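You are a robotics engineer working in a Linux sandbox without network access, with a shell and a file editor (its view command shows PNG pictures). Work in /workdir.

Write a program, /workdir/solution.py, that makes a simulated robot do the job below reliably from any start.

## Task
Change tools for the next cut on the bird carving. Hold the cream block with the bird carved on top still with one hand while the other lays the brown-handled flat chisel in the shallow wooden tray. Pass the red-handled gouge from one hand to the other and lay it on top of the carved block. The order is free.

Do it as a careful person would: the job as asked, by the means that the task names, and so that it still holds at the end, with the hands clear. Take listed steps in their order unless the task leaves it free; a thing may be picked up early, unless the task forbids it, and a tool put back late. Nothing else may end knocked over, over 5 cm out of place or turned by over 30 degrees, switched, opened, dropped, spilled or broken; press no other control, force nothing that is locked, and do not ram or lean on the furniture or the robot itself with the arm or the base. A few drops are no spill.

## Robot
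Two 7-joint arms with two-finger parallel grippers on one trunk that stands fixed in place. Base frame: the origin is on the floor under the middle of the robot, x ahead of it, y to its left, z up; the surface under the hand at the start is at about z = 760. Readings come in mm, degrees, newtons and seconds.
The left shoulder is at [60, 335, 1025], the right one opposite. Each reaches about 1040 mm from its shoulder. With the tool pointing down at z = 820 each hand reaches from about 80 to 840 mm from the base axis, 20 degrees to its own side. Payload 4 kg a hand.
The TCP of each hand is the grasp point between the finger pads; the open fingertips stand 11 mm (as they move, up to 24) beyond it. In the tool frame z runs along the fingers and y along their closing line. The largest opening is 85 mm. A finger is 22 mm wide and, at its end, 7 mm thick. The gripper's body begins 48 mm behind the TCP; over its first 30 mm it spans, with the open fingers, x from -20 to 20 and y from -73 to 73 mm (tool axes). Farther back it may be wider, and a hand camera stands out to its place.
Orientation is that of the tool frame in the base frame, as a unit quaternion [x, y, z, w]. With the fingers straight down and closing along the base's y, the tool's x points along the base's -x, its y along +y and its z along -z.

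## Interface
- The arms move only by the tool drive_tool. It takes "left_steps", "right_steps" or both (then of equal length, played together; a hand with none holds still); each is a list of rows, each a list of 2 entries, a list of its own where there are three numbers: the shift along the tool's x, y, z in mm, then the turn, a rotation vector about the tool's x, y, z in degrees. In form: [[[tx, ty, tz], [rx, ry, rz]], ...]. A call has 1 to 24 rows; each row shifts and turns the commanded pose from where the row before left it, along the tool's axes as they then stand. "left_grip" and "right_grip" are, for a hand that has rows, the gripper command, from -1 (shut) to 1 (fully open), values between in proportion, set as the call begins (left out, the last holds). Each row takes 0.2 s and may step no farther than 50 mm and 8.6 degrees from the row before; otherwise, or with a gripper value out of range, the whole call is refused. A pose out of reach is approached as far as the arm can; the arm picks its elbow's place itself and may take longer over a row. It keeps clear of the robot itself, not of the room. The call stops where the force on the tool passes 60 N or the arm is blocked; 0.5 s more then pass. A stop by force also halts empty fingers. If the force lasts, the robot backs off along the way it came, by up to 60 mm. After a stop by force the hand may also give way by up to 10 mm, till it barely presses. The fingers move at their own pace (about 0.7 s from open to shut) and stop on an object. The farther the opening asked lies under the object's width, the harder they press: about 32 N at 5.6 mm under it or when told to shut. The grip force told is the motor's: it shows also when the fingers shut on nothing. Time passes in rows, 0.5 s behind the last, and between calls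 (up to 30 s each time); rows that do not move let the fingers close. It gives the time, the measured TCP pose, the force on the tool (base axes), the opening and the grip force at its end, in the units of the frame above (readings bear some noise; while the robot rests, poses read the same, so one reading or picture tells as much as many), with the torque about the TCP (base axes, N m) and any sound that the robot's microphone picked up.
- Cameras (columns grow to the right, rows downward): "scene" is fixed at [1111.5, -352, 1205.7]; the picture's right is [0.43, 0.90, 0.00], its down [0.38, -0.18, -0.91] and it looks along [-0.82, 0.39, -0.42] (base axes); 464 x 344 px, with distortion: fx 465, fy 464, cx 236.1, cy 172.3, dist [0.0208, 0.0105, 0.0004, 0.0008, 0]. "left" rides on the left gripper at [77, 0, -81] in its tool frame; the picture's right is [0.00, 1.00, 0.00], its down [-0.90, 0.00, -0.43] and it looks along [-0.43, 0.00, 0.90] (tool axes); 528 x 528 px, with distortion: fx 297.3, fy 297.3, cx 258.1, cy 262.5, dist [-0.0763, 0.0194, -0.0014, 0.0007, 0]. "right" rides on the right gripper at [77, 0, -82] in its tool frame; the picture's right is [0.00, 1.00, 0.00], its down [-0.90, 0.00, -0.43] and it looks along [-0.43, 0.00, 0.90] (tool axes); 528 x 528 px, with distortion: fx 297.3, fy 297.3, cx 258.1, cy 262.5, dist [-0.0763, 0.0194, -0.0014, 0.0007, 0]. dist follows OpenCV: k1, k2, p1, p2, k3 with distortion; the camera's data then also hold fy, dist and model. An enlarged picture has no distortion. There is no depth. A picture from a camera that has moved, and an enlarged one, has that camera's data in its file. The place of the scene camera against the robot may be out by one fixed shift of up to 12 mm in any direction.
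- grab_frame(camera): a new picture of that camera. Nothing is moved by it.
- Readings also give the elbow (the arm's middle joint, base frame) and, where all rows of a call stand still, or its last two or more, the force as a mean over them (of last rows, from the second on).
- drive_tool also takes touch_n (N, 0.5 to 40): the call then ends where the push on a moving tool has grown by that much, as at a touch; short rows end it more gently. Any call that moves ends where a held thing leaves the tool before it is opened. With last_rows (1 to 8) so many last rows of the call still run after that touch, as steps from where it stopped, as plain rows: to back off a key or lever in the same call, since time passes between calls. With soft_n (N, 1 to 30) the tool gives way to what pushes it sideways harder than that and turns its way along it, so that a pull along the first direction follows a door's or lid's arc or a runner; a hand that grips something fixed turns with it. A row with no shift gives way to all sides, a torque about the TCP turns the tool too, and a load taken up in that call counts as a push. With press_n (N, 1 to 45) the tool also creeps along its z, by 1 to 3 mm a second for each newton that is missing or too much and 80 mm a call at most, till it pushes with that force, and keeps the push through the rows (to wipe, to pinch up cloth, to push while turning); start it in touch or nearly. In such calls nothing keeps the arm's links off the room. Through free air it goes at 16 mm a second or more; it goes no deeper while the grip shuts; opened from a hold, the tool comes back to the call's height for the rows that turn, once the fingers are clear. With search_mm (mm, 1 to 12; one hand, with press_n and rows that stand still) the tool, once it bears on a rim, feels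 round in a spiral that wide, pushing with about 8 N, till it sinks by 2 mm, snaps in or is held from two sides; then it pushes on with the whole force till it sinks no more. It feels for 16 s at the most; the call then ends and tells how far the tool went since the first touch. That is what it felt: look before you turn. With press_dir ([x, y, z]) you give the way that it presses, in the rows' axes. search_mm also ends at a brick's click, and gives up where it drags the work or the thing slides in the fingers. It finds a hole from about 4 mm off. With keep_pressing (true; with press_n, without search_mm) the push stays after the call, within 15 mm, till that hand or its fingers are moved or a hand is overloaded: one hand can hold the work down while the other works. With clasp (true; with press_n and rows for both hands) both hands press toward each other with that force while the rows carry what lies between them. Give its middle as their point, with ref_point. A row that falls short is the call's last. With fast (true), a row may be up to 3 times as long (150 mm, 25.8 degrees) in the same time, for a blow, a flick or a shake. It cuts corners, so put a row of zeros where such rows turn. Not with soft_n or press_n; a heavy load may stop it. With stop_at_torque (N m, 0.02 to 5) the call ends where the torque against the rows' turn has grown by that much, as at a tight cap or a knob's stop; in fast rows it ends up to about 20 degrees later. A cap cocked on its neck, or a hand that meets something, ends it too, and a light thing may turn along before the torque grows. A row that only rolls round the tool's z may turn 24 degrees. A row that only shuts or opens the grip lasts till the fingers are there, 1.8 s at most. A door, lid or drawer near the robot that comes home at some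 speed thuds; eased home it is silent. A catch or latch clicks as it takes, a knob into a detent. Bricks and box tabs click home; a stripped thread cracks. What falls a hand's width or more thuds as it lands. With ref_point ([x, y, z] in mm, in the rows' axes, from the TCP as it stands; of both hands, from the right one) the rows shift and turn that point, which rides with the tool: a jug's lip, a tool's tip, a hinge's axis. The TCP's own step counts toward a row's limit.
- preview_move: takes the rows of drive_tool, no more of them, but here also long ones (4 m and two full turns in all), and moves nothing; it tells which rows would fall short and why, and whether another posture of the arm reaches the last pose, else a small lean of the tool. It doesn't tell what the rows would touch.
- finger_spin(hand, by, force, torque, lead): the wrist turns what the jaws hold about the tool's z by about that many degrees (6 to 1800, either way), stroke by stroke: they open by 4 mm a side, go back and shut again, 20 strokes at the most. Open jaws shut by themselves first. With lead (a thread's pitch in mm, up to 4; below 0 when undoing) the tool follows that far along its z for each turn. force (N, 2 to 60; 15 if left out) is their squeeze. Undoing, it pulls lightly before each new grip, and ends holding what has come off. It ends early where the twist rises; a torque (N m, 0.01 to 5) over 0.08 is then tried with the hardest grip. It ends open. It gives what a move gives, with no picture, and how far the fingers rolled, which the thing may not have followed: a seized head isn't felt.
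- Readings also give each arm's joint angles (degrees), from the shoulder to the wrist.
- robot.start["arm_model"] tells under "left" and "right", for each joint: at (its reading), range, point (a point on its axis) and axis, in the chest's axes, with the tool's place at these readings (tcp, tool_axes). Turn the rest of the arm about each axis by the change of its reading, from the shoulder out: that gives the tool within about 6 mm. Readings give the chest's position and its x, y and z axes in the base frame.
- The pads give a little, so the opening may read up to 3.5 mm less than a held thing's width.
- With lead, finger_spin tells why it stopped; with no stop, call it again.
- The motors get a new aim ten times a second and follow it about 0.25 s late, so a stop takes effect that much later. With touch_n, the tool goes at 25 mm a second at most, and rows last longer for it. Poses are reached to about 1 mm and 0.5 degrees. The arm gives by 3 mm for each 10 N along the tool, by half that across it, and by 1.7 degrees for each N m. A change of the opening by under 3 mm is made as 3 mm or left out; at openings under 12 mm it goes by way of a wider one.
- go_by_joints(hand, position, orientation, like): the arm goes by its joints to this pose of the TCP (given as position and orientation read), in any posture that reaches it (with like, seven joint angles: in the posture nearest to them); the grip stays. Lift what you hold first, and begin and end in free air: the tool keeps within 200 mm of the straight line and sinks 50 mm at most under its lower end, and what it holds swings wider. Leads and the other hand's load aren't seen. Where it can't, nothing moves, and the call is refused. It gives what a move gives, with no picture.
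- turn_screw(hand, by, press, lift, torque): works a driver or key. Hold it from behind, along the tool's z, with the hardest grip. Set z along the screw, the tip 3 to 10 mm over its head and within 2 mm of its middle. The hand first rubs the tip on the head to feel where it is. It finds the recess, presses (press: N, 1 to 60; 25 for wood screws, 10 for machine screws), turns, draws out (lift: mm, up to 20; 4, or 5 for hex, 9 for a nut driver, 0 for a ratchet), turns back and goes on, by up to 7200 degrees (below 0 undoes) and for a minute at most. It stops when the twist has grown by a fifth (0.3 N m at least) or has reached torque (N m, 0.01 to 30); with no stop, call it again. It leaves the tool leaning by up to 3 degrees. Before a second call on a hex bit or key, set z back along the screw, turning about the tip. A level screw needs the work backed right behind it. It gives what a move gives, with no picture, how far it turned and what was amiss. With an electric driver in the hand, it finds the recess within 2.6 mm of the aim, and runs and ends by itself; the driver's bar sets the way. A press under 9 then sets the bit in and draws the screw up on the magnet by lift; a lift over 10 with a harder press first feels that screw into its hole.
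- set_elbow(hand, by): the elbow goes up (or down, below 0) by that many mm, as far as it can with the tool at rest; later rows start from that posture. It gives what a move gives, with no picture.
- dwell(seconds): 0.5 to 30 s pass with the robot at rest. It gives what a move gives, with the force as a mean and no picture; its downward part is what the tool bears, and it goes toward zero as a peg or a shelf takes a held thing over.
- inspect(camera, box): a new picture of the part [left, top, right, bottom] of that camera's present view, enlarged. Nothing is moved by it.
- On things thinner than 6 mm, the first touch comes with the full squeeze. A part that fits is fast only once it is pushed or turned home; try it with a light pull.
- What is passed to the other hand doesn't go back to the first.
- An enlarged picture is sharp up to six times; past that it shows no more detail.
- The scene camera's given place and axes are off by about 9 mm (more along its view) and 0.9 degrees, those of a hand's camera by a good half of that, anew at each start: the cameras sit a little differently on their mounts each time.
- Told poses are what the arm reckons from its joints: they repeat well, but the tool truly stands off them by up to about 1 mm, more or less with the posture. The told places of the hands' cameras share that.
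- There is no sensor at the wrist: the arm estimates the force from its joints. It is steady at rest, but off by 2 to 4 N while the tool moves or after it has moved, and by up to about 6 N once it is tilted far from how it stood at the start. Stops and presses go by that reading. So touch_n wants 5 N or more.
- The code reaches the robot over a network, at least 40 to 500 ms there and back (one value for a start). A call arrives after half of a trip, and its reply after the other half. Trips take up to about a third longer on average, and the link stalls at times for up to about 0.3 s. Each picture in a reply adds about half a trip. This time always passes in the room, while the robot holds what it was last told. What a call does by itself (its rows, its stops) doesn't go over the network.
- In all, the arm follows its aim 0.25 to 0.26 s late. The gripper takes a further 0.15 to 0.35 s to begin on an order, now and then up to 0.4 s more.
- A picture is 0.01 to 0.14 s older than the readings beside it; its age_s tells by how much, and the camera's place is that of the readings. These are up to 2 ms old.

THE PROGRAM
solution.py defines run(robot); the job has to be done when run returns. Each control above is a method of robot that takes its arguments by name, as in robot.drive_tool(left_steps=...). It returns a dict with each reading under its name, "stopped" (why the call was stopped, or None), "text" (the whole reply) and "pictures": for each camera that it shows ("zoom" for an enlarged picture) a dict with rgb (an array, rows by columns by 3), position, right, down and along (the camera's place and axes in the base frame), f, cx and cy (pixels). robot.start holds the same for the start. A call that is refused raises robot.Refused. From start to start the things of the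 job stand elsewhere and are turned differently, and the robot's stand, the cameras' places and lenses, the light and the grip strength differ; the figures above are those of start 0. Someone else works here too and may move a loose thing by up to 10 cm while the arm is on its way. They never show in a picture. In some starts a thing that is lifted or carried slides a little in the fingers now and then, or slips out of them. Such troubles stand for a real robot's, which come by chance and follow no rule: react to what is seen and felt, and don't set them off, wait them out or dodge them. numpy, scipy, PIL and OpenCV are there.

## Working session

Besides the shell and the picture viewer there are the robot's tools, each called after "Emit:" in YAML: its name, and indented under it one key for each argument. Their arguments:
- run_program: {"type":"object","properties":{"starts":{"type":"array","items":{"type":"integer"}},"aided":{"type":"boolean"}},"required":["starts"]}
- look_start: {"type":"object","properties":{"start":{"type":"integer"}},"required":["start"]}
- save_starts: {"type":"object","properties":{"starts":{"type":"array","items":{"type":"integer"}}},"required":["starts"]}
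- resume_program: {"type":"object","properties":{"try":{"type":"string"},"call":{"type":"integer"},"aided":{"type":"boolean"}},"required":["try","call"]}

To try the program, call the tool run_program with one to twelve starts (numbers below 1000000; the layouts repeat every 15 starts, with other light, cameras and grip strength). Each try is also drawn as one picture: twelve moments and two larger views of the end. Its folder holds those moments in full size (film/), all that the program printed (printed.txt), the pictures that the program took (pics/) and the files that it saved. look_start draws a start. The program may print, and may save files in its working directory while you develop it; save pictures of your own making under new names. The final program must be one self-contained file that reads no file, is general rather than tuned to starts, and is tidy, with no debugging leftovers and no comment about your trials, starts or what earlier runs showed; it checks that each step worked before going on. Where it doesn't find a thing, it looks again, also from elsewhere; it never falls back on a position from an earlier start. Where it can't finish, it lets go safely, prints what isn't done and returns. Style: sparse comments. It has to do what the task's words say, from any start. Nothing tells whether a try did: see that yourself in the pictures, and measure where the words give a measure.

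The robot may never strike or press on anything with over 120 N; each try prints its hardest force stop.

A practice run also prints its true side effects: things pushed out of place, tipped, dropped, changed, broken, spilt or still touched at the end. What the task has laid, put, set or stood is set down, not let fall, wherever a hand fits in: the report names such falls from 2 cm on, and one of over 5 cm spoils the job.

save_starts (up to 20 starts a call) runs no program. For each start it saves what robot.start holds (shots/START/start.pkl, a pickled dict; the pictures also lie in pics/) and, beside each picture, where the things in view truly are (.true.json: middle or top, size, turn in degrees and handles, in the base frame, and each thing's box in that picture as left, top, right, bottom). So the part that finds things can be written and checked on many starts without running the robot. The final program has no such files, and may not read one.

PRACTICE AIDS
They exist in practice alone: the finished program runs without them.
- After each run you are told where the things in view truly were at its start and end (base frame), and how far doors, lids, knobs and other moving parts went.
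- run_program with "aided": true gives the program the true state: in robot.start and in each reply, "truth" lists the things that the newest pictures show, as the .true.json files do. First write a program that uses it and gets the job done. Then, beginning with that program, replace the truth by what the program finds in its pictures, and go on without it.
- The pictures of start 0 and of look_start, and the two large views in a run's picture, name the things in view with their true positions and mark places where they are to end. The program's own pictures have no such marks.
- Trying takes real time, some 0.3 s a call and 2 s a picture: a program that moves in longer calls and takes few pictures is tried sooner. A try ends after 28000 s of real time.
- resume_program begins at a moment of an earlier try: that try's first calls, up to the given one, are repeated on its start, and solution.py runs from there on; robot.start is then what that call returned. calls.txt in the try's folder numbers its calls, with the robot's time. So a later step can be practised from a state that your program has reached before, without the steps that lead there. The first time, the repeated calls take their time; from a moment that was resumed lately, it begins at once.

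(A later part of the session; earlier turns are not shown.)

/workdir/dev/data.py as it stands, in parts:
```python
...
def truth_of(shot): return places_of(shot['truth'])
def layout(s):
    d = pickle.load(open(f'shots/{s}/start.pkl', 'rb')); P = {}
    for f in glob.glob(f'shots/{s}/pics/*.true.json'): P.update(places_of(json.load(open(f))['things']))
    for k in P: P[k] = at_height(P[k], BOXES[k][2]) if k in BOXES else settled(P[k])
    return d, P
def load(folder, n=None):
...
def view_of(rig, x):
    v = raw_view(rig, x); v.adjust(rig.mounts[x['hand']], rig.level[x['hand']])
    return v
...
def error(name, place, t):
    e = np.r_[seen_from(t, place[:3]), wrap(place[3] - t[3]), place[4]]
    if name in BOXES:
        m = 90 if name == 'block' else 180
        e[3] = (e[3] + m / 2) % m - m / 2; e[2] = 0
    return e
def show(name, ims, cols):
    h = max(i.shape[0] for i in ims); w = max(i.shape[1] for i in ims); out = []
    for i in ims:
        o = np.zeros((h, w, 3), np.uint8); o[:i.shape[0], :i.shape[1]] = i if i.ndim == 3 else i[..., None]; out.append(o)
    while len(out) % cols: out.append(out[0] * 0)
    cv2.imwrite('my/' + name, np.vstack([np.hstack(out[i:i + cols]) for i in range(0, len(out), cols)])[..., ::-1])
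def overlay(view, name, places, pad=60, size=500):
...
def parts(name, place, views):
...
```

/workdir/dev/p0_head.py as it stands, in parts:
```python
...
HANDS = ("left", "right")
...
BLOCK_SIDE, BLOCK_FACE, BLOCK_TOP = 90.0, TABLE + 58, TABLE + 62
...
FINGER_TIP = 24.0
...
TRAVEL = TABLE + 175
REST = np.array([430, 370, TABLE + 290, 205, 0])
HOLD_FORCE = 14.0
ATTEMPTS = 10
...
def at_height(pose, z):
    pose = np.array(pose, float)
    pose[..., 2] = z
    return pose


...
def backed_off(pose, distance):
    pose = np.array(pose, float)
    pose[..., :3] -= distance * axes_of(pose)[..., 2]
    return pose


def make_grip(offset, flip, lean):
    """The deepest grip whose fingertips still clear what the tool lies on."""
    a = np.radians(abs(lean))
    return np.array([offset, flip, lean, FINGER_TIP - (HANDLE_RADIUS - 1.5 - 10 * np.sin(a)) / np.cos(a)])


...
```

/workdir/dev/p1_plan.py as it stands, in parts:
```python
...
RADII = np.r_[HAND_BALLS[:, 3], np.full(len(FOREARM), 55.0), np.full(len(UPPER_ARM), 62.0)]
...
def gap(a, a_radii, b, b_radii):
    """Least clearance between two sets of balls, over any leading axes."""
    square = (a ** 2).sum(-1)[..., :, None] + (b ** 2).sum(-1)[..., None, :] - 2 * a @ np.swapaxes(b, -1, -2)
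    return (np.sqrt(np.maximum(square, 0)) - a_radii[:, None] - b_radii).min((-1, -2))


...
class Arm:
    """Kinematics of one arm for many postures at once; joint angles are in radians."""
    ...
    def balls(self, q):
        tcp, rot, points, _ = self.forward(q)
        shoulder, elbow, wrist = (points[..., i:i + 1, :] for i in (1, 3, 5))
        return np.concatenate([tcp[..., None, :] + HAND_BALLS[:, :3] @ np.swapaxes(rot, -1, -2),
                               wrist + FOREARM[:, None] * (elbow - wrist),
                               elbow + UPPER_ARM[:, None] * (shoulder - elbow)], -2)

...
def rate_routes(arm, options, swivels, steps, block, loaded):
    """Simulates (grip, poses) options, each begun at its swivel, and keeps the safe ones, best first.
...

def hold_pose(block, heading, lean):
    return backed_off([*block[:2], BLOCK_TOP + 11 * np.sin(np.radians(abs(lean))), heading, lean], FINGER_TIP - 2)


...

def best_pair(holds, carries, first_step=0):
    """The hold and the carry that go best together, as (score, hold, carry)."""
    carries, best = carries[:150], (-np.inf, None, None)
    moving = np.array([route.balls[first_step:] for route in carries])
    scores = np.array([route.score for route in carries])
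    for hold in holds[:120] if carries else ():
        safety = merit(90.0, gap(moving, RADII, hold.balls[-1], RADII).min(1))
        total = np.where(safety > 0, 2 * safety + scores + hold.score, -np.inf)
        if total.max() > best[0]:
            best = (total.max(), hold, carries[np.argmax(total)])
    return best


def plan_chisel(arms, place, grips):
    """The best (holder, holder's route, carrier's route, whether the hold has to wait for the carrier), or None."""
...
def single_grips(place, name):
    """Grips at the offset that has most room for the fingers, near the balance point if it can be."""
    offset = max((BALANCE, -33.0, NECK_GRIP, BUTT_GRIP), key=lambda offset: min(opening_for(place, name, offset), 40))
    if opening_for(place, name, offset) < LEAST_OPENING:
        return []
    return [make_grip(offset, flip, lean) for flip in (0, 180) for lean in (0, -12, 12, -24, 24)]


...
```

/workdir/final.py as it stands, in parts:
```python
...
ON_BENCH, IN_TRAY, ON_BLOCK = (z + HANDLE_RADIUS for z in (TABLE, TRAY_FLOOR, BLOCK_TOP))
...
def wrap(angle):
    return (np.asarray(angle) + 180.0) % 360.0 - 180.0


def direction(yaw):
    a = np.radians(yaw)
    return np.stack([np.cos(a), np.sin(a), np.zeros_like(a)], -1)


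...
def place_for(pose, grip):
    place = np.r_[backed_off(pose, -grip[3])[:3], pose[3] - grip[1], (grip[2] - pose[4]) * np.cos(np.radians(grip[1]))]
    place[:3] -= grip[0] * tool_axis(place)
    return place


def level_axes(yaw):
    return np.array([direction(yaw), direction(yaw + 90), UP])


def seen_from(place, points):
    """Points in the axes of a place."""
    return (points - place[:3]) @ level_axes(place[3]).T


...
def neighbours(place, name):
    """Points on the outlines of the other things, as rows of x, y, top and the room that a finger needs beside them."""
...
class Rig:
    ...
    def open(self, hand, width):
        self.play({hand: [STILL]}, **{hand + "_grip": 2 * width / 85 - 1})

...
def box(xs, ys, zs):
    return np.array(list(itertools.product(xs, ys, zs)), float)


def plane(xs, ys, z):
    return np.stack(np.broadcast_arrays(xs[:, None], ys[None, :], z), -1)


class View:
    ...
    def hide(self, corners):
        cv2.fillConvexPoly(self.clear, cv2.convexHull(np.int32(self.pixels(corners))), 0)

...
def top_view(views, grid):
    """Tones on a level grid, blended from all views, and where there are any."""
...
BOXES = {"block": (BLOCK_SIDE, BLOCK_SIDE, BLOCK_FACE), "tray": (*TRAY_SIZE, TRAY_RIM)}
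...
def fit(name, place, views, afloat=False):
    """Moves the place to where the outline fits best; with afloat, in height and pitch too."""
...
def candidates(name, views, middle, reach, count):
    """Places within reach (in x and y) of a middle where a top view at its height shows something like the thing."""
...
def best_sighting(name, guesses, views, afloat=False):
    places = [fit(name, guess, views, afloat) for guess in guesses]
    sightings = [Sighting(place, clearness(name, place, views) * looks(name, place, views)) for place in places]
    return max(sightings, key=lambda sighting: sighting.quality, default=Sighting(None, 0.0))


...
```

```bash
cd /workdir && cp -r dev dev_backup_1740 && python - <<'EOF'
import re
p='dev/p1_plan.py'; s=open(p).read()
old=s[s.index('def hold_pose'):s.index('def best_pair')]
new='''def hold_pose(block, grip):
    """The hand's pose with its fingertips on the flat rim either side of the carving."""
    top = BLOCK_FACE + 11 * np.sin(np.radians(abs(grip[2])))
    return backed_off([*block[:2], top, block[3] + grip[1], grip[2]], grip[3])


def hold_routes(arm, block):
    """Routes from above down onto the block, square to it."""
    options, swivels = [], []
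    for side, lean, swivel in itertools.product(range(0, 360, 90), (12, 0, -12, -25, -38), range(-20, -111, -15)):
        grip = np.array([0, side, lean, finger_tip(HOLD_OPENING)])
        pose = hold_pose(block, grip)
        options.append((grip, [at_height(pose, TRAVEL + 20), pose]))
        swivels.append(swivel)
    return rate_routes(arm, options, swivels, (2,), block, slice(0, 0))


'''
s=s.replace(old,new); open(p,'w').write(s)
p='dev/p0_head.py'; s=open(p).read()
s=s.replace('HOLD_FORCE = 14.0','HOLD_OPENING, HOLD_FORCE = 72.0, 14.0')
s=s.replace('''def make_grip(''','''def finger_tip(opening):
    """How far the fingertips stand beyond the TCP."""
    return FINGER_TIP - 13 * (opening / 85) ** 2.5


def make_grip(''')
open(p,'w').write(s)
EOF
cat > dev/t_plan2.py <<'EOF'
exec(open('/workdir/dev/data.py').read())
np.set_printoptions(precision=0)
for s in map(int, sys.argv[1:]):
    d, P = layout(s); arms = {h: Arm(d, h) for h in HANDS}
    t = time.time(); g = single_grips(P, 'chisel'); out = plan_chisel(arms, P, g) if g else None
    print(s, P['block'][[0,1,3]], '%.1fs' % (time.time() - t), out and f'holder {out[0]} hold {out[1].poses[-1]} {out[1].score:.2f} grip {out[2].grip} {out[2].score:.2f} late {out[3]} lift {out[2].poses[2, 2]:.0f} gap {gap(out[2].balls, RADII, out[1].balls[-1], RADII).min():.0f}', flush=True)
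EOF
python dev/t_plan2.py 0 1 2 3 4 5 6 7 8 9 10 11 12 13 14
```

```text
0 [ 655. -143. -179.] 0.5s holder right hold [ 655. -146.  835.  -89.   12.] 1.04 grip [-12. 180.  12.  17.] 0.81 late False lift 832 gap 70
1 [ 659. -128. -124.] 1.1s holder right hold [ 657. -131.  835.   56.  -12.] 1.05 grip [-12. 180.   0.  15.] 0.87 late False lift 830 gap 110
2 [816. -87. 152.] 0.4s holder right hold [812. -95. 837. 422. -38.] 0.83 grip [-12.   0. -24.  19.] 0.79 late False lift 832 gap 84
3 [597. 204. -93.] 1.2s holder left hold [597. 213. 837. -93. -38.] 0.84 grip [-12. 180.   0.  15.] 0.87 late False lift 830 gap 42
4 [ 713. -145. -176.] 1.0s holder right hold [ 714. -154.  837.   94.  -38.] 0.83 grip [-12.   0.   0.  15.] 0.95 late False lift 830 gap 94
5 [620. 154.  86.] 1.0s holder left hold [621. 163. 837. 266. -38.] 0.84 grip [-12. 180.  24.  19.] 0.66 late False lift 832 gap 58
6 [ 549. -243.  -63.] 1.2s holder right hold [ 550. -246.  835.  -63.   12.] 1.05 grip [-12.   0.   0.  15.] 0.95 late False lift 830 gap 69
7 [ 740. -157. -129.] 0.4s holder right hold [ 734. -164.  837.   51.  -38.] 0.84 grip [-12. 180.  24.  19.] 0.79 late False lift 832 gap 57
8 [ 736. -199.   98.] 0.5s holder right hold [ 733. -199.  835.  368.  -12.] 1.05 grip [-12.   0.   0.  15.] 0.97 late False lift 830 gap 90
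9 [ 768.  -53. -121.] 0.4s holder right hold [763. -61. 837.  59. -38.] 0.84 grip [-12. 180.  24.  19.] 0.38 late False lift 832 gap 65
10 [ 641. -226. -180.] 1.2s holder right hold [ 641. -226.  833.  -90.    0.] 1.13 grip [-12. 180.  12.  17.] 0.89 late False lift 832 gap 116
11 [ 753. -178.  178.] 0.6s holder right hold [ 750. -178.  835.  358.  -12.] 1.01 grip [-12. 180.  12.  17.] 0.88 late False lift 832 gap 98
12 [ 654. -205. -162.] 0.8s holder right hold [ 657. -214.  837.  108.  -38.] 0.82 grip [-12.   0.   0.  15.] 0.42 late False lift 830 gap 76
13 [ 743. -242.  174.] 0.4s holder right hold [ 734. -241.  837.  354.  -38.] 0.84 grip [-12. 180.  24.  19.] 0.72 late False lift 832 gap 30
14 [ 592. -193.  175.] 1.3s holder right hold [ 592. -196.  835.  265.   12.] 1.05 grip [-12.   0.   0.  15.] 0.91 late False lift 830 gap 101
```

```bash
cd /workdir && cat > dev/t_plan3.py <<'EOF'
exec(open('/workdir/dev/data.py').read())
np.set_printoptions(precision=0)
rng = np.random.default_rng(int(sys.argv[1]))
def free(P, name):
    pts = neighbours(P, name)
    loc = seen_from(P[name], pts[:, :3])
    if ((np.abs(loc[:, 0]) < 80) & (np.abs(loc[:, 1]) < 16)).any(): return False
    for o in ('block', 'tray'):
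        if (np.abs(seen_from(P[o], P[name][:3])[:2]) < np.array(BOXES[o][:2]) / 2).all(): return False
    return True
bad = 0; n = 0
for s in map(int, sys.argv[2:]):
    d, P0 = layout(s); arms = {h: Arm(d, h) for h in HANDS}
    res = []
    for k in range(10):
        while True:
            P = dict(P0); P['chisel'] = P0['chisel'] + np.r_[rng.uniform(40, 100) * direction(rng.uniform(0, 360)), rng.uniform(-25, 25), 0]
            if k >= 6:
                f = rng.uniform(0.1, 0.8); P['chisel'] = np.r_[P0['chisel'][:2] * (1 - f) + P0['tray'][:2] * f, ON_BENCH, rng.uniform(0, 360), 0]
            if free(P, 'chisel'): break
        g = single_grips(P, 'chisel'); out = plan_chisel(arms, P, g) if g else None
        n += 1
        if not out: bad += 1; print('  FAIL', s, k, P['chisel'], 'block', P['block'], 'grips', len(g))
        else: res.append('%s%s%d' % ('L' if out[3] else '', 'H' if out[2].poses[2, 2] > 850 else '', gap(out[2].balls[15 if out[3] else 0:], RADII, out[1].balls[-1], RADII).min()))
    print(s, res, flush=True)
print(bad, n)
EOF
export OMP_NUM_THREADS=1; (python dev/t_plan3.py 1 0 1 2 3 4 5 6 7 > my/p3a.txt &  python dev/t_plan3.py 2 8 9 10 11 12 13 14 > my/p3b.txt; wait); cat my/p3a.txt my/p3b.txt
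```

```text
0 ['61', '70', '70', '70', '74', '97', '63', '44', '53', '62']
1 ['94', '102', '107', '111', '65', '109', '99', '90', '76', '91']
2 ['83', '81', '74', '83', '83', '83', '66', '83', '65', '83']
3 ['60', '61', 'L114', '85', '83', '38', '61', '67', '60', '78']
4 ['94', '94', '94', '94', '94', '94', '89', '114', '105', '90']
5 ['64', '73', '64', '102', '73', '73', '116', '121', '210', '109']
6 ['68', '64', '68', '68', '68', '68', '75', '75', '72', '62']
7 ['49', '57', '57', '57', '57', '57', '49', '57', '62', '57']
0 80
8 ['111', '97', '90', '82', '86', '90', '111', '90', '88', '92']
9 ['53', '64', '64', '64', '64', '64', '56', '82', '54', '117']
10 ['74', '107', '100', '61', '107', '111', '120', '106', '114', '107']
11 ['116', '87', '56', '114', '80', '100', '87', '111', '111', '82']
12 ['58', '70', '70', '70', '76', '70', '67', '49', '58', '64']
  FAIL 13 6 [ 503. -174.  770.  167.    0.] block [ 743. -242.  818.  174.    0.] grips 10
  FAIL 13 8 [ 470. -219.  770.   55.    0.] block [ 743. -242.  818.  174.    0.] grips 10
  FAIL 13 9 [ 513. -161.  770.   86.    0.] block [ 743. -242.  818.  174.    0.] grips 10
13 ['29', '29', '29', '29', '29', '29', '21']
14 ['48', '63', '58', '74', '114', '95', '64', '88', '62', '61']
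3 70
```

```bash
cd /workdir && grep -n "block" runs/007_start16/log.txt runs/007_start22/log.txt | grep -v search | cut -c1-200; cat > dev/t25.py <<'EOF'
exec(open('/workdir/dev/data.py').read())
ims = []
for r in sorted(glob.glob('runs/006_*') + glob.glob('runs/007_*')):
    rig, shots = load(r)
    log = open(r + '/log.txt').read().splitlines()
    for i, l in enumerate(log):
        if l.startswith('in_hand gouge') and log[i + 1].startswith('check') and ('block' in log[i + 1]):
            n = int(l.split('shot ')[1].split()[0]); x = shots[n]; v = view_of(rig, x)
            grip = np.array(l.split('-> [')[1].split(']')[0].split(), float)
            p = place_for(rig.pose(x['hand']), grip)
            v.hide(p[:3] + box((-82, 82), (-14, 14), (-16, 16)) @ level_axes(p[3]))
            T = {}
            for y in shots[:n + 1]: T.update(truth_of(y))
            t = at_height(T['block'], BLOCK_FACE); f = fit('block', t, [v])
            tones, seen = top_view([v], f[:3] + plane(np.arange(-34, 34, 1.5), np.arange(-34, 34, 1.5), 0.0) @ level_axes(f[3]))
            print(r, n, error('block', f, t), parts('block', f, [v]), 'seen %.2f' % seen.mean())
            ims.append(overlay(v, 'block', [f], size=330))
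show('a.png', ims, 4)
EOF
python dev/t25.py
```

```text
runs/007_start16/log.txt:9:check block q 0.91 [ 659.  -127.5  818.    55.8    0. ] err [-0.4 -0.3  0.  -0.2  0. ] shot 12 (0.0s)
runs/007_start16/log.txt:10:check block q 0.79 [ 659.3 -127.   818.    55.4    0. ] err [-0.9 -0.3  0.  -0.6  0. ] shot 13 (0.0s)
runs/007_start16/log.txt:36:check TROUBLE the block is not seen where it was
runs/007_start16/log.txt:51:check block q 0.77 [ 659.5 -128.4  818.    55.8    0. ] err [ 0.1  0.7  0.  -0.2  0. ] shot 48 (0.0s)
runs/007_start22/log.txt:9:check block q 0.84 [ 738.7 -157.9  818.    51.2    0. ] err [ 1.6 -0.4  0.   0.2  0. ] shot 12 (0.0s)
runs/007_start22/log.txt:10:check block q 0.77 [ 738.6 -158.   818.    52.     0. ] err [ 1.7 -0.4  0.   1.   0. ] shot 13 (0.0s)
runs/007_start22/log.txt:35:check block q 0.39 [ 739.  -157.6  818.    51.6    0. ] err [ 1.2 -0.4  0.   0.6  0. ] shot 33 (0.2s)
runs/006_start15 47 [-0.5  1.5  0.  -0.   0. ] edges [0.87, 0.85, 0.0, 0.9] sight [1.0, 0.5, 0.0, 0.5] clearness 0.74 looks 1.00 seen 0.12
runs/006_start26 33 [ 0.  -1.   0.   0.8  0. ] edges [0.9, 0.78, 0.0, 0.7] sight [1.0, 0.5, 0.0, 0.5] clearness 0.67 looks 1.00 seen 0.16
runs/007_start16 33 [ 1.  -1.5  0.  -0.4  0. ] edges [0.94, 0.0, 0.0, 0.9] sight [1.0, 0.0, 0.0, 1.0] clearness 0.79 looks 1.00 seen 0.01
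runs/007_start16 48 [-0.   1.   0.  -0.4  0. ] edges [0.93, 0.95, 0.97, 0.95] sight [0.25, 0.5, 0.5, 0.25] clearness 0.77 looks 1.00 seen 0.24
runs/007_start17 33 [ 0.1 -1.5  0.  -1.6  0. ] edges [0.65, 0.92, 0.72, 0.0] sight [0.25, 1.0, 0.25, 0.0] clearness 0.61 looks 1.00 seen 0.05
runs/007_start19 47 [-0.   1.5  0.  -0.   0. ] edges [0.88, 0.84, 0.0, 0.86] sight [1.0, 0.25, 0.0, 0.25] clearness 0.70 looks 1.00 seen 0.08
runs/007_start20 61 [-2.5  1.   0.  -0.4  0. ] edges [0.86, 0.8, 0.93, 0.92] sight [0.25, 0.5, 0.5, 0.25] clearness 0.71 looks 1.00 seen 0.24
runs/007_start22 33 [ 1.5 -0.5  0.  -0.8  0. ] edges [0.96, 0.73, 0.0, 0.12] sight [1.0, 0.5, 0.0, 0.5] clearness 0.40 looks 1.00 seen 0.09
runs/007_start24 65 [1.  0.5 0.  0.  0. ] edges [0.95, 0.0, 0.0, 0.92] sight [1.0, 0.0, 0.0, 1.0] clearness 0.79 looks 1.00 seen 0.06
runs/007_start28 49 [ 0.5 -1.   0.   0.4  0. ] edges [0.89, 0.89, 0.0, 0.91] sight [1.0, 0.25, 0.0, 0.25] clearness 0.73 looks 1.00 seen 0.06
runs/007_start29 33 [ 1.  -0.5  0.  -0.8  0. ] edges [0.71, 0.96, 0.85, 0.0] sight [0.25, 1.0, 0.25, 0.0] clearness 0.68 looks 1.00 seen 0.08
```

View /workdir/my/a.png

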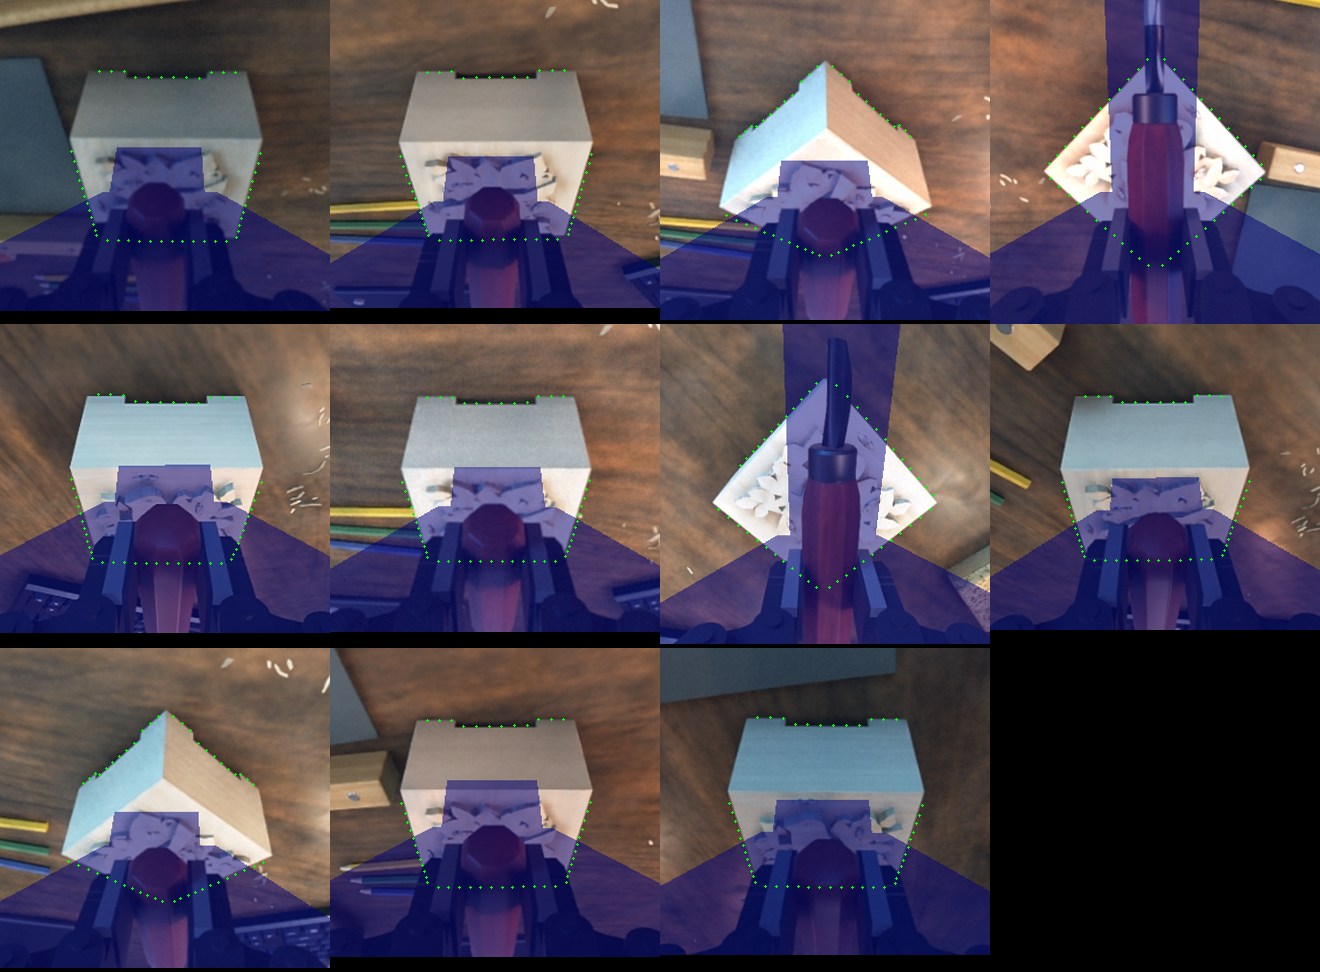

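```bash
cd /workdir && cat > dev/t26.py <<'EOF'
exec(open('/workdir/dev/data.py').read())
ims = []
lim = float(sys.argv[1])
for r in sorted(glob.glob('runs/006_*') + glob.glob('runs/007_*') + glob.glob('runs/01[1-9]_*')):
    if not os.path.exists(r + '/shots.pkl'): continue
    rig, shots = load(r)
    for l in open(r + '/log.txt').read().splitlines():
        if l.startswith('check') and 'shot' in l and ('chisel' in l or 'gouge' in l):
            name = l.split()[1]; n = int(l.split('shot ')[1].split()[0]); x = shots[n]; v = view_of(rig, x)
            p = np.array(l.split('[')[1].split(']')[0].split(), float)
            s = best_sighting(name, [p], [v])
            false = [best_sighting(name, [c], [v]) for c in candidates(name, [v], p, (200, 200), 3)]
            fq = max([f.quality for f in false if np.linalg.norm((f.place - s.place)[:3]) > 6 or abs(wrap(f.place[3] - s.place[3])) > 6], default=0)
            if s.quality < lim or fq > 0.3:
                print(r[5:], n, name, 'q %.2f false %.2f' % (s.quality, fq), parts(name, s.place, [v]), flush=True)
                ims.append(overlay(v, name, [s.place], size=330))
show('a.png', ims, 4)
EOF
python dev/t26.py 0.6
```

```text
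006_start15 15 chisel q 0.50 false 0.27 edges [0.76, 0.91, 0.71, 0.77, 0.88, 0.88, 0.27] sight [1.0, 1.0, 1.0, 1.0, 1.0, 1.0, 1.0] clearness 0.70 looks 0.72 like 1.00 handle [-0.04, 0.06, -0.01] sd [0.08, 0.04, 0.05] steel [0.08, -0.28, -0.25]
006_start15 29 gouge q 0.89 false 0.52 edges [0.98, 0.96, 0.86, 0.96, 0.94, 0.9, 0.94] sight [1.0, 1.0, 1.0, 1.0, 1.0, 1.0, 1.0] clearness 0.93 looks 0.95 like 0.99 handle [-0.09, 0.5, -0.03] sd [0.04, 0.02, 0.02] steel [-0.57, -0.25, -0.25]
006_start15 30 gouge q 0.81 false 0.47 edges [0.96, 0.96, 0.71, 0.88, 0.93, 0.92, 0.91] sight [1.0, 1.0, 1.0, 1.0, 1.0, 1.0, 1.0] clearness 0.89 looks 0.91 like 1.00 handle [-0.08, 0.42, -0.06] sd [0.06, 0.04, 0.03] steel [-0.51, -0.26, -0.26]
006_start15 43 gouge q 0.89 false 0.51 edges [0.96, 0.96, 0.86, 0.97, 0.92, 0.92, 0.93] sight [1.0, 1.0, 1.0, 1.0, 1.0, 1.0, 1.0] clearness 0.93 looks 0.96 like 0.99 handle [-0.09, 0.49, -0.04] sd [0.04, 0.02, 0.02] steel [-0.56, -0.26, -0.26]
006_start15 44 gouge q 0.82 false 0.47 edges [0.94, 0.97, 0.72, 0.91, 0.95, 0.93, 0.87] sight [1.0, 1.0, 1.0, 1.0, 1.0, 1.0, 1.0] clearness 0.90 looks 0.91 like 1.00 handle [-0.07, 0.42, -0.06] sd [0.06, 0.04, 0.03] steel [-0.47, -0.24, -0.25]
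006_start26 15 chisel q 0.51 false 0.21 edges [0.8, 0.88, 0.67, 0.71, 0.82, 0.86, 0.21] sight [1.0, 1.0, 1.0, 1.0, 1.0, 1.0, 1.0] clearness 0.65 looks 0.78 like 1.00 handle [0.02, 0.05, 0.0] sd [0.05, 0.04, 0.04] steel [0.17, -0.26, -0.26]
006_start26 29 gouge q 0.84 false 0.41 edges [0.94, 0.94, 0.82, 0.92, 0.76, 0.83, 0.95] sight [1.0, 1.0, 1.0, 1.0, 1.0, 1.0, 1.0] clearness 0.88 looks 0.96 like 1.00 handle [-0.1, 0.46, -0.05] sd [0.04, 0.02, 0.02] steel [-0.44, -0.2, -0.23]
006_start26 30 gouge q 0.72 false 0.35 edges [0.93, 0.93, 0.61, 0.9, 0.8, 0.86, 0.85] sight [1.0, 1.0, 1.0, 1.0, 1.0, 1.0, 1.0] clearness 0.83 looks 0.87 like 1.00 handle [-0.07, 0.38, -0.08] sd [0.06, 0.06, 0.03] steel [-0.33, -0.19, -0.2]
007_start16 29 gouge q 0.69 false 0.33 edges [0.9, 0.97, 0.84, 0.98, 0.93, 0.89, 0.86] sight [1.0, 1.0, 1.0, 1.0, 1.0, 1.0, 1.0] clearness 0.91 looks 0.76 like 0.92 handle [0.17, 0.28, -0.07] sd [0.1, 0.06, 0.03] steel [-0.3, -0.3, -0.25]
007_start16 46 gouge q 0.84 false 0.40 edges [0.88, 0.96, 0.9, 0.98, 0.89, 0.86, 0.91] sight [1.0, 1.0, 1.0, 1.0, 1.0, 1.0, 1.0] clearness 0.91 looks 0.92 like 1.00 handle [-0.02, 0.46, -0.05] sd [0.04, 0.06, 0.02] steel [-0.24, -0.19, -0.2]
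007_start16 47 gouge q 0.73 false 0.36 edges [0.92, 0.97, 0.9, 1.01, 0.88, 0.95, 0.95] sight [1.0, 1.0, 1.0, 1.0, 1.0, 1.0, 1.0] clearness 0.94 looks 0.78 like 1.00 handle [-0.03, 0.39, -0.08] sd [0.06, 0.1, 0.04] steel [-0.27, -0.22, -0.22]
007_start17 29 gouge q 0.81 false 0.33 edges [0.95, 0.9, 0.8, 1.0, 0.8, 0.92, 0.87] sight [1.0, 1.0, 1.0, 1.0, 1.0, 1.0, 1.0] clearness 0.89 looks 0.91 like 1.00 handle [0.1, 0.45, -0.05] sd [0.08, 0.03, 0.02] steel [-0.3, -0.23, -0.23]
007_start17 30 gouge q 0.68 false 0.32 edges [0.95, 0.91, 0.58, 0.97, 0.96, 0.94, 0.79] sight [1.0, 1.0, 1.0, 1.0, 1.0, 1.0, 1.0] clearness 0.86 looks 0.79 like 0.96 handle [0.23, 0.38, -0.06] sd [0.12, 0.04, 0.02] steel [-0.23, -0.23, -0.22]
007_start19 14 chisel q 0.65 false 0.47 edges [0.72, 0.82, 0.22, 0.84, 0.92, 0.95, 0.92] sight [1.0, 1.0, 1.0, 1.0, 1.0, 1.0, 1.0] clearness 0.70 looks 0.92 like 1.00 handle [-0.01, 0.05, 0.01] sd [0.04, 0.02, 0.02] steel [-0.61, -0.29, -0.3]
007_start19 15 chisel q 0.59 false 0.22 edges [0.58, 0.83, 0.27, 0.76, 0.95, 0.97, 0.95] sight [1.0, 1.0, 1.0, 1.0, 1.0, 1.0, 1.0] clearness 0.70 looks 0.83 like 1.00 handle [-0.06, 0.05, 0.01] sd [0.08, 0.03, 0.03] steel [-0.7, -0.3, -0.31]
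007_start19 29 gouge q 0.81 false 0.36 edges [0.96, 0.93, 0.97, 0.92, 0.9, 0.82, 0.67] sight [1.0, 1.0, 1.0, 1.0, 1.0, 1.0, 1.0] clearness 0.87 looks 0.92 like 0.99 handle [0.09, 0.34, -0.06] sd [0.06, 0.04, 0.02] steel [0.28, -0.26, -0.17]
007_start19 30 gouge q 0.60 false 0.37 edges [0.89, 0.92, 0.97, 0.78, 0.8, 0.67, 0.56] sight [1.0, 1.0, 1.0, 1.0, 1.0, 1.0, 1.0] clearness 0.78 looks 0.77 like 0.92 handle [0.2, 0.27, -0.09] sd [0.1, 0.07, 0.02] steel [0.29, -0.23, -0.14]
007_start19 43 gouge q 0.87 false 0.42 edges [0.93, 0.93, 0.86, 0.97, 0.87, 0.76, 0.89] sight [1.0, 1.0, 1.0, 1.0, 1.0, 1.0, 1.0] clearness 0.88 looks 0.98 like 1.00 handle [-0.05, 0.45, -0.0] sd [0.03, 0.01, 0.01] steel [-0.25, -0.2, -0.2]
007_start19 44 gouge q 0.77 false 0.39 edges [0.88, 0.93, 0.59, 0.93, 0.89, 0.73, 0.81] sight [1.0, 1.0, 1.0, 1.0, 1.0, 1.0, 1.0] clearness 0.81 looks 0.94 like 1.00 handle [-0.06, 0.39, -0.03] sd [0.03, 0.05, 0.02] steel [-0.35, -0.25, -0.23]
007_start20 15 chisel q 0.43 false 0.34 edges [0.73, 0.87, 0.66, 0.67, 0.78, 0.76, 0.16] sight [1.0, 1.0, 1.0, 1.0, 1.0, 1.0, 1.0] clearness 0.59 looks 0.72 like 1.00 handle [0.03, 0.05, 0.02] sd [0.05, 0.05, 0.05] steel [0.19, -0.22, -0.15]
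007_start20 30 gouge q 0.59 false 0.33 edges [0.93, 0.92, 0.42, 0.88, 1.01, 0.74, 0.87] sight [1.0, 1.0, 1.0, 1.0, 1.0, 1.0, 1.0] clearness 0.80 looks 0.74 like 0.95 handle [0.24, 0.4, -0.03] sd [0.11, 0.06, 0.04] steel [-0.27, -0.29, -0.24]
007_start20 43 gouge q 0.83 false 0.33 edges [0.93, 0.86, 0.83, 1.0, 0.83, 1.0, 0.96] sight [1.0, 1.0, 1.0, 1.0, 1.0, 1.0, 1.0] clearness 0.91 looks 0.91 like 1.00 handle [0.09, 0.49, 0.0] sd [0.07, 0.02, 0.03] steel [-0.48, -0.32, -0.28]
007_start20 44 gouge q 0.76 false 0.35 edges [0.95, 0.84, 0.75, 1.01, 0.78, 1.03, 0.97] sight [1.0, 1.0, 1.0, 1.0, 1.0, 1.0, 1.0] clearness 0.90 looks 0.85 like 0.99 handle [0.13, 0.46, -0.01] sd [0.11, 0.03, 0.03] steel [-0.5, -0.29, -0.29]
007_start20 59 gouge q 0.82 false 0.40 edges [0.96, 0.94, 0.89, 0.97, 0.91, 0.74, 0.81] sight [1.0, 1.0, 1.0, 1.0, 1.0, 1.0, 1.0] clearness 0.89 looks 0.93 like 0.97 handle [0.03, 0.52, 0.05] sd [0.04, 0.02, 0.02] steel [-0.43, -0.25, -0.25]
007_start20 60 gouge q 0.82 false 0.35 edges [0.97, 0.96, 0.83, 0.97, 0.92, 0.79, 0.84] sight [1.0, 1.0, 1.0, 1.0, 1.0, 1.0, 1.0] clearness 0.90 looks 0.92 like 0.98 handle [0.05, 0.49, 0.04] sd [0.05, 0.04, 0.02] steel [-0.48, -0.26, -0.25]
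007_start22 15 chisel q 0.43 false 0.15 edges [0.67, 0.85, 0.59, 0.6, 0.73, 0.69, 0.31] sight [1.0, 1.0, 1.0, 1.0, 1.0, 1.0, 1.0] clearness 0.61 looks 0.71 like 1.00 handle [0.03, 0.05, -0.01] sd [0.04, 0.05, 0.05] steel [0.17, -0.22, -0.16]
007_start22 29 gouge q 0.83 false 0.44 edges [0.96, 0.94, 0.83, 0.95, 0.87, 0.89, 0.85] sight [1.0, 1.0, 1.0, 1.0, 1.0, 1.0, 1.0] clearness 0.90 looks 0.92 like 0.99 handle [0.14, 0.44, -0.02] sd [0.07, 0.03, 0.02] steel [-0.26, -0.23, -0.19]
007_start22 30 gouge q 0.51 false 0.26 edges [0.96, 0.86, 0.51, 0.74, 0.85, 0.9, 0.7] sight [1.0, 1.0, 1.0, 1.0, 1.0, 1.0, 1.0] clearness 0.77 looks 0.66 like 0.89 handle [0.28, 0.31, -0.07] sd [0.15, 0.06, 0.03] steel [-0.12, -0.24, -0.22]
007_start24 15 chisel q 0.39 false 0.20 edges [0.68, 0.85, 0.58, 0.41, 0.63, 0.63, 0.31] sight [1.0, 1.0, 1.0, 1.0, 1.0, 1.0, 1.0] clearness 0.56 looks 0.70 like 1.00 handle [0.09, 0.05, -0.0] sd [0.04, 0.05, 0.05] steel [0.24, -0.18, -0.14]
007_start24 47 chisel q 0.54 false 0.12 edges [0.87, 0.86, 0.7, 0.58, 0.8, 0.76, 0.34] sight [1.0, 1.0, 1.0, 1.0, 1.0, 1.0, 1.0] clearness 0.67 looks 0.81 like 0.99 handle [-0.01, -0.0, -0.04] sd [0.03, 0.04, 0.03] steel [0.01, -0.25, -0.18]
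007_start24 61 gouge q 0.78 false 0.46 edges [0.9, 0.95, 0.77, 0.95, 0.81, 0.91, 0.92] sight [1.0, 1.0, 1.0, 1.0, 1.0, 1.0, 1.0] clearness 0.88 looks 0.88 like 1.00 handle [0.06, 0.35, -0.06] sd [0.09, 0.04, 0.02] steel [-0.3, -0.24, -0.23]
007_start24 62 gouge q 0.62 false 0.32 edges [0.92, 0.91, 0.54, 0.84, 0.86, 0.95, 0.9] sight [1.0, 1.0, 1.0, 1.0, 1.0, 1.0, 1.0] clearness 0.83 looks 0.74 like 0.93 handle [0.2, 0.27, -0.1] sd [0.11, 0.06, 0.03] steel [-0.09, -0.23, -0.21]
007_start28 31 chisel q 0.46 false 0.14 edges [0.87, 0.84, 0.77, 0.62, 0.78, 0.74, 0.09] sight [1.0, 1.0, 1.0, 1.0, 1.0, 1.0, 1.0] clearness 0.61 looks 0.75 like 1.00 handle [0.07, 0.03, -0.01] sd [0.04, 0.04, 0.04] steel [0.29, -0.18, -0.12]
007_start28 45 gouge q 0.88 false 0.47 edges [0.94, 0.94, 0.84, 0.96, 0.88, 0.83, 0.93] sight [1.0, 1.0, 1.0, 1.0, 1.0, 1.0, 1.0] clearness 0.90 looks 0.97 like 1.00 handle [-0.04, 0.5, -0.02] sd [0.03, 0.02, 0.01] steel [-0.56, -0.26, -0.26]
007_start28 46 gouge q 0.72 false 0.35 edges [0.94, 0.93, 0.64, 0.88, 0.92, 0.83, 0.95] sight [1.0, 1.0, 1.0, 1.0, 1.0, 1.0, 1.0] clearness 0.86 looks 0.84 like 1.00 handle [-0.04, 0.43, -0.05] sd [0.07, 0.07, 0.04] steel [-0.55, -0.29, -0.27]
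007_start29 15 chisel q 0.58 false 0.11 edges [0.56, 0.79, 0.33, 0.88, 0.95, 0.99, 0.94] sight [1.0, 1.0, 1.0, 1.0, 1.0, 1.0, 1.0] clearness 0.73 looks 0.79 like 1.00 handle [-0.11, 0.06, -0.0] sd [0.1, 0.03, 0.03] steel [-0.65, -0.34, -0.31]
007_start29 29 gouge q 0.77 false 0.45 edges [0.89, 0.96, 0.89, 0.92, 0.77, 0.88, 0.95] sight [1.0, 1.0, 1.0, 1.0, 1.0, 1.0, 1.0] clearness 0.89 looks 0.86 like 0.98 handle [0.11, 0.34, -0.05] sd [0.09, 0.04, 0.02] steel [-0.3, -0.27, -0.22]
007_start29 30 gouge q 0.62 false 0.35 edges [0.91, 0.92, 0.72, 0.9, 0.8, 0.9, 0.83] sight [1.0, 1.0, 1.0, 1.0, 1.0, 1.0, 1.0] clearness 0.85 looks 0.73 like 0.88 handle [0.14, 0.26, -0.08] sd [0.1, 0.05, 0.03] steel [-0.08, -0.25, -0.19]
```

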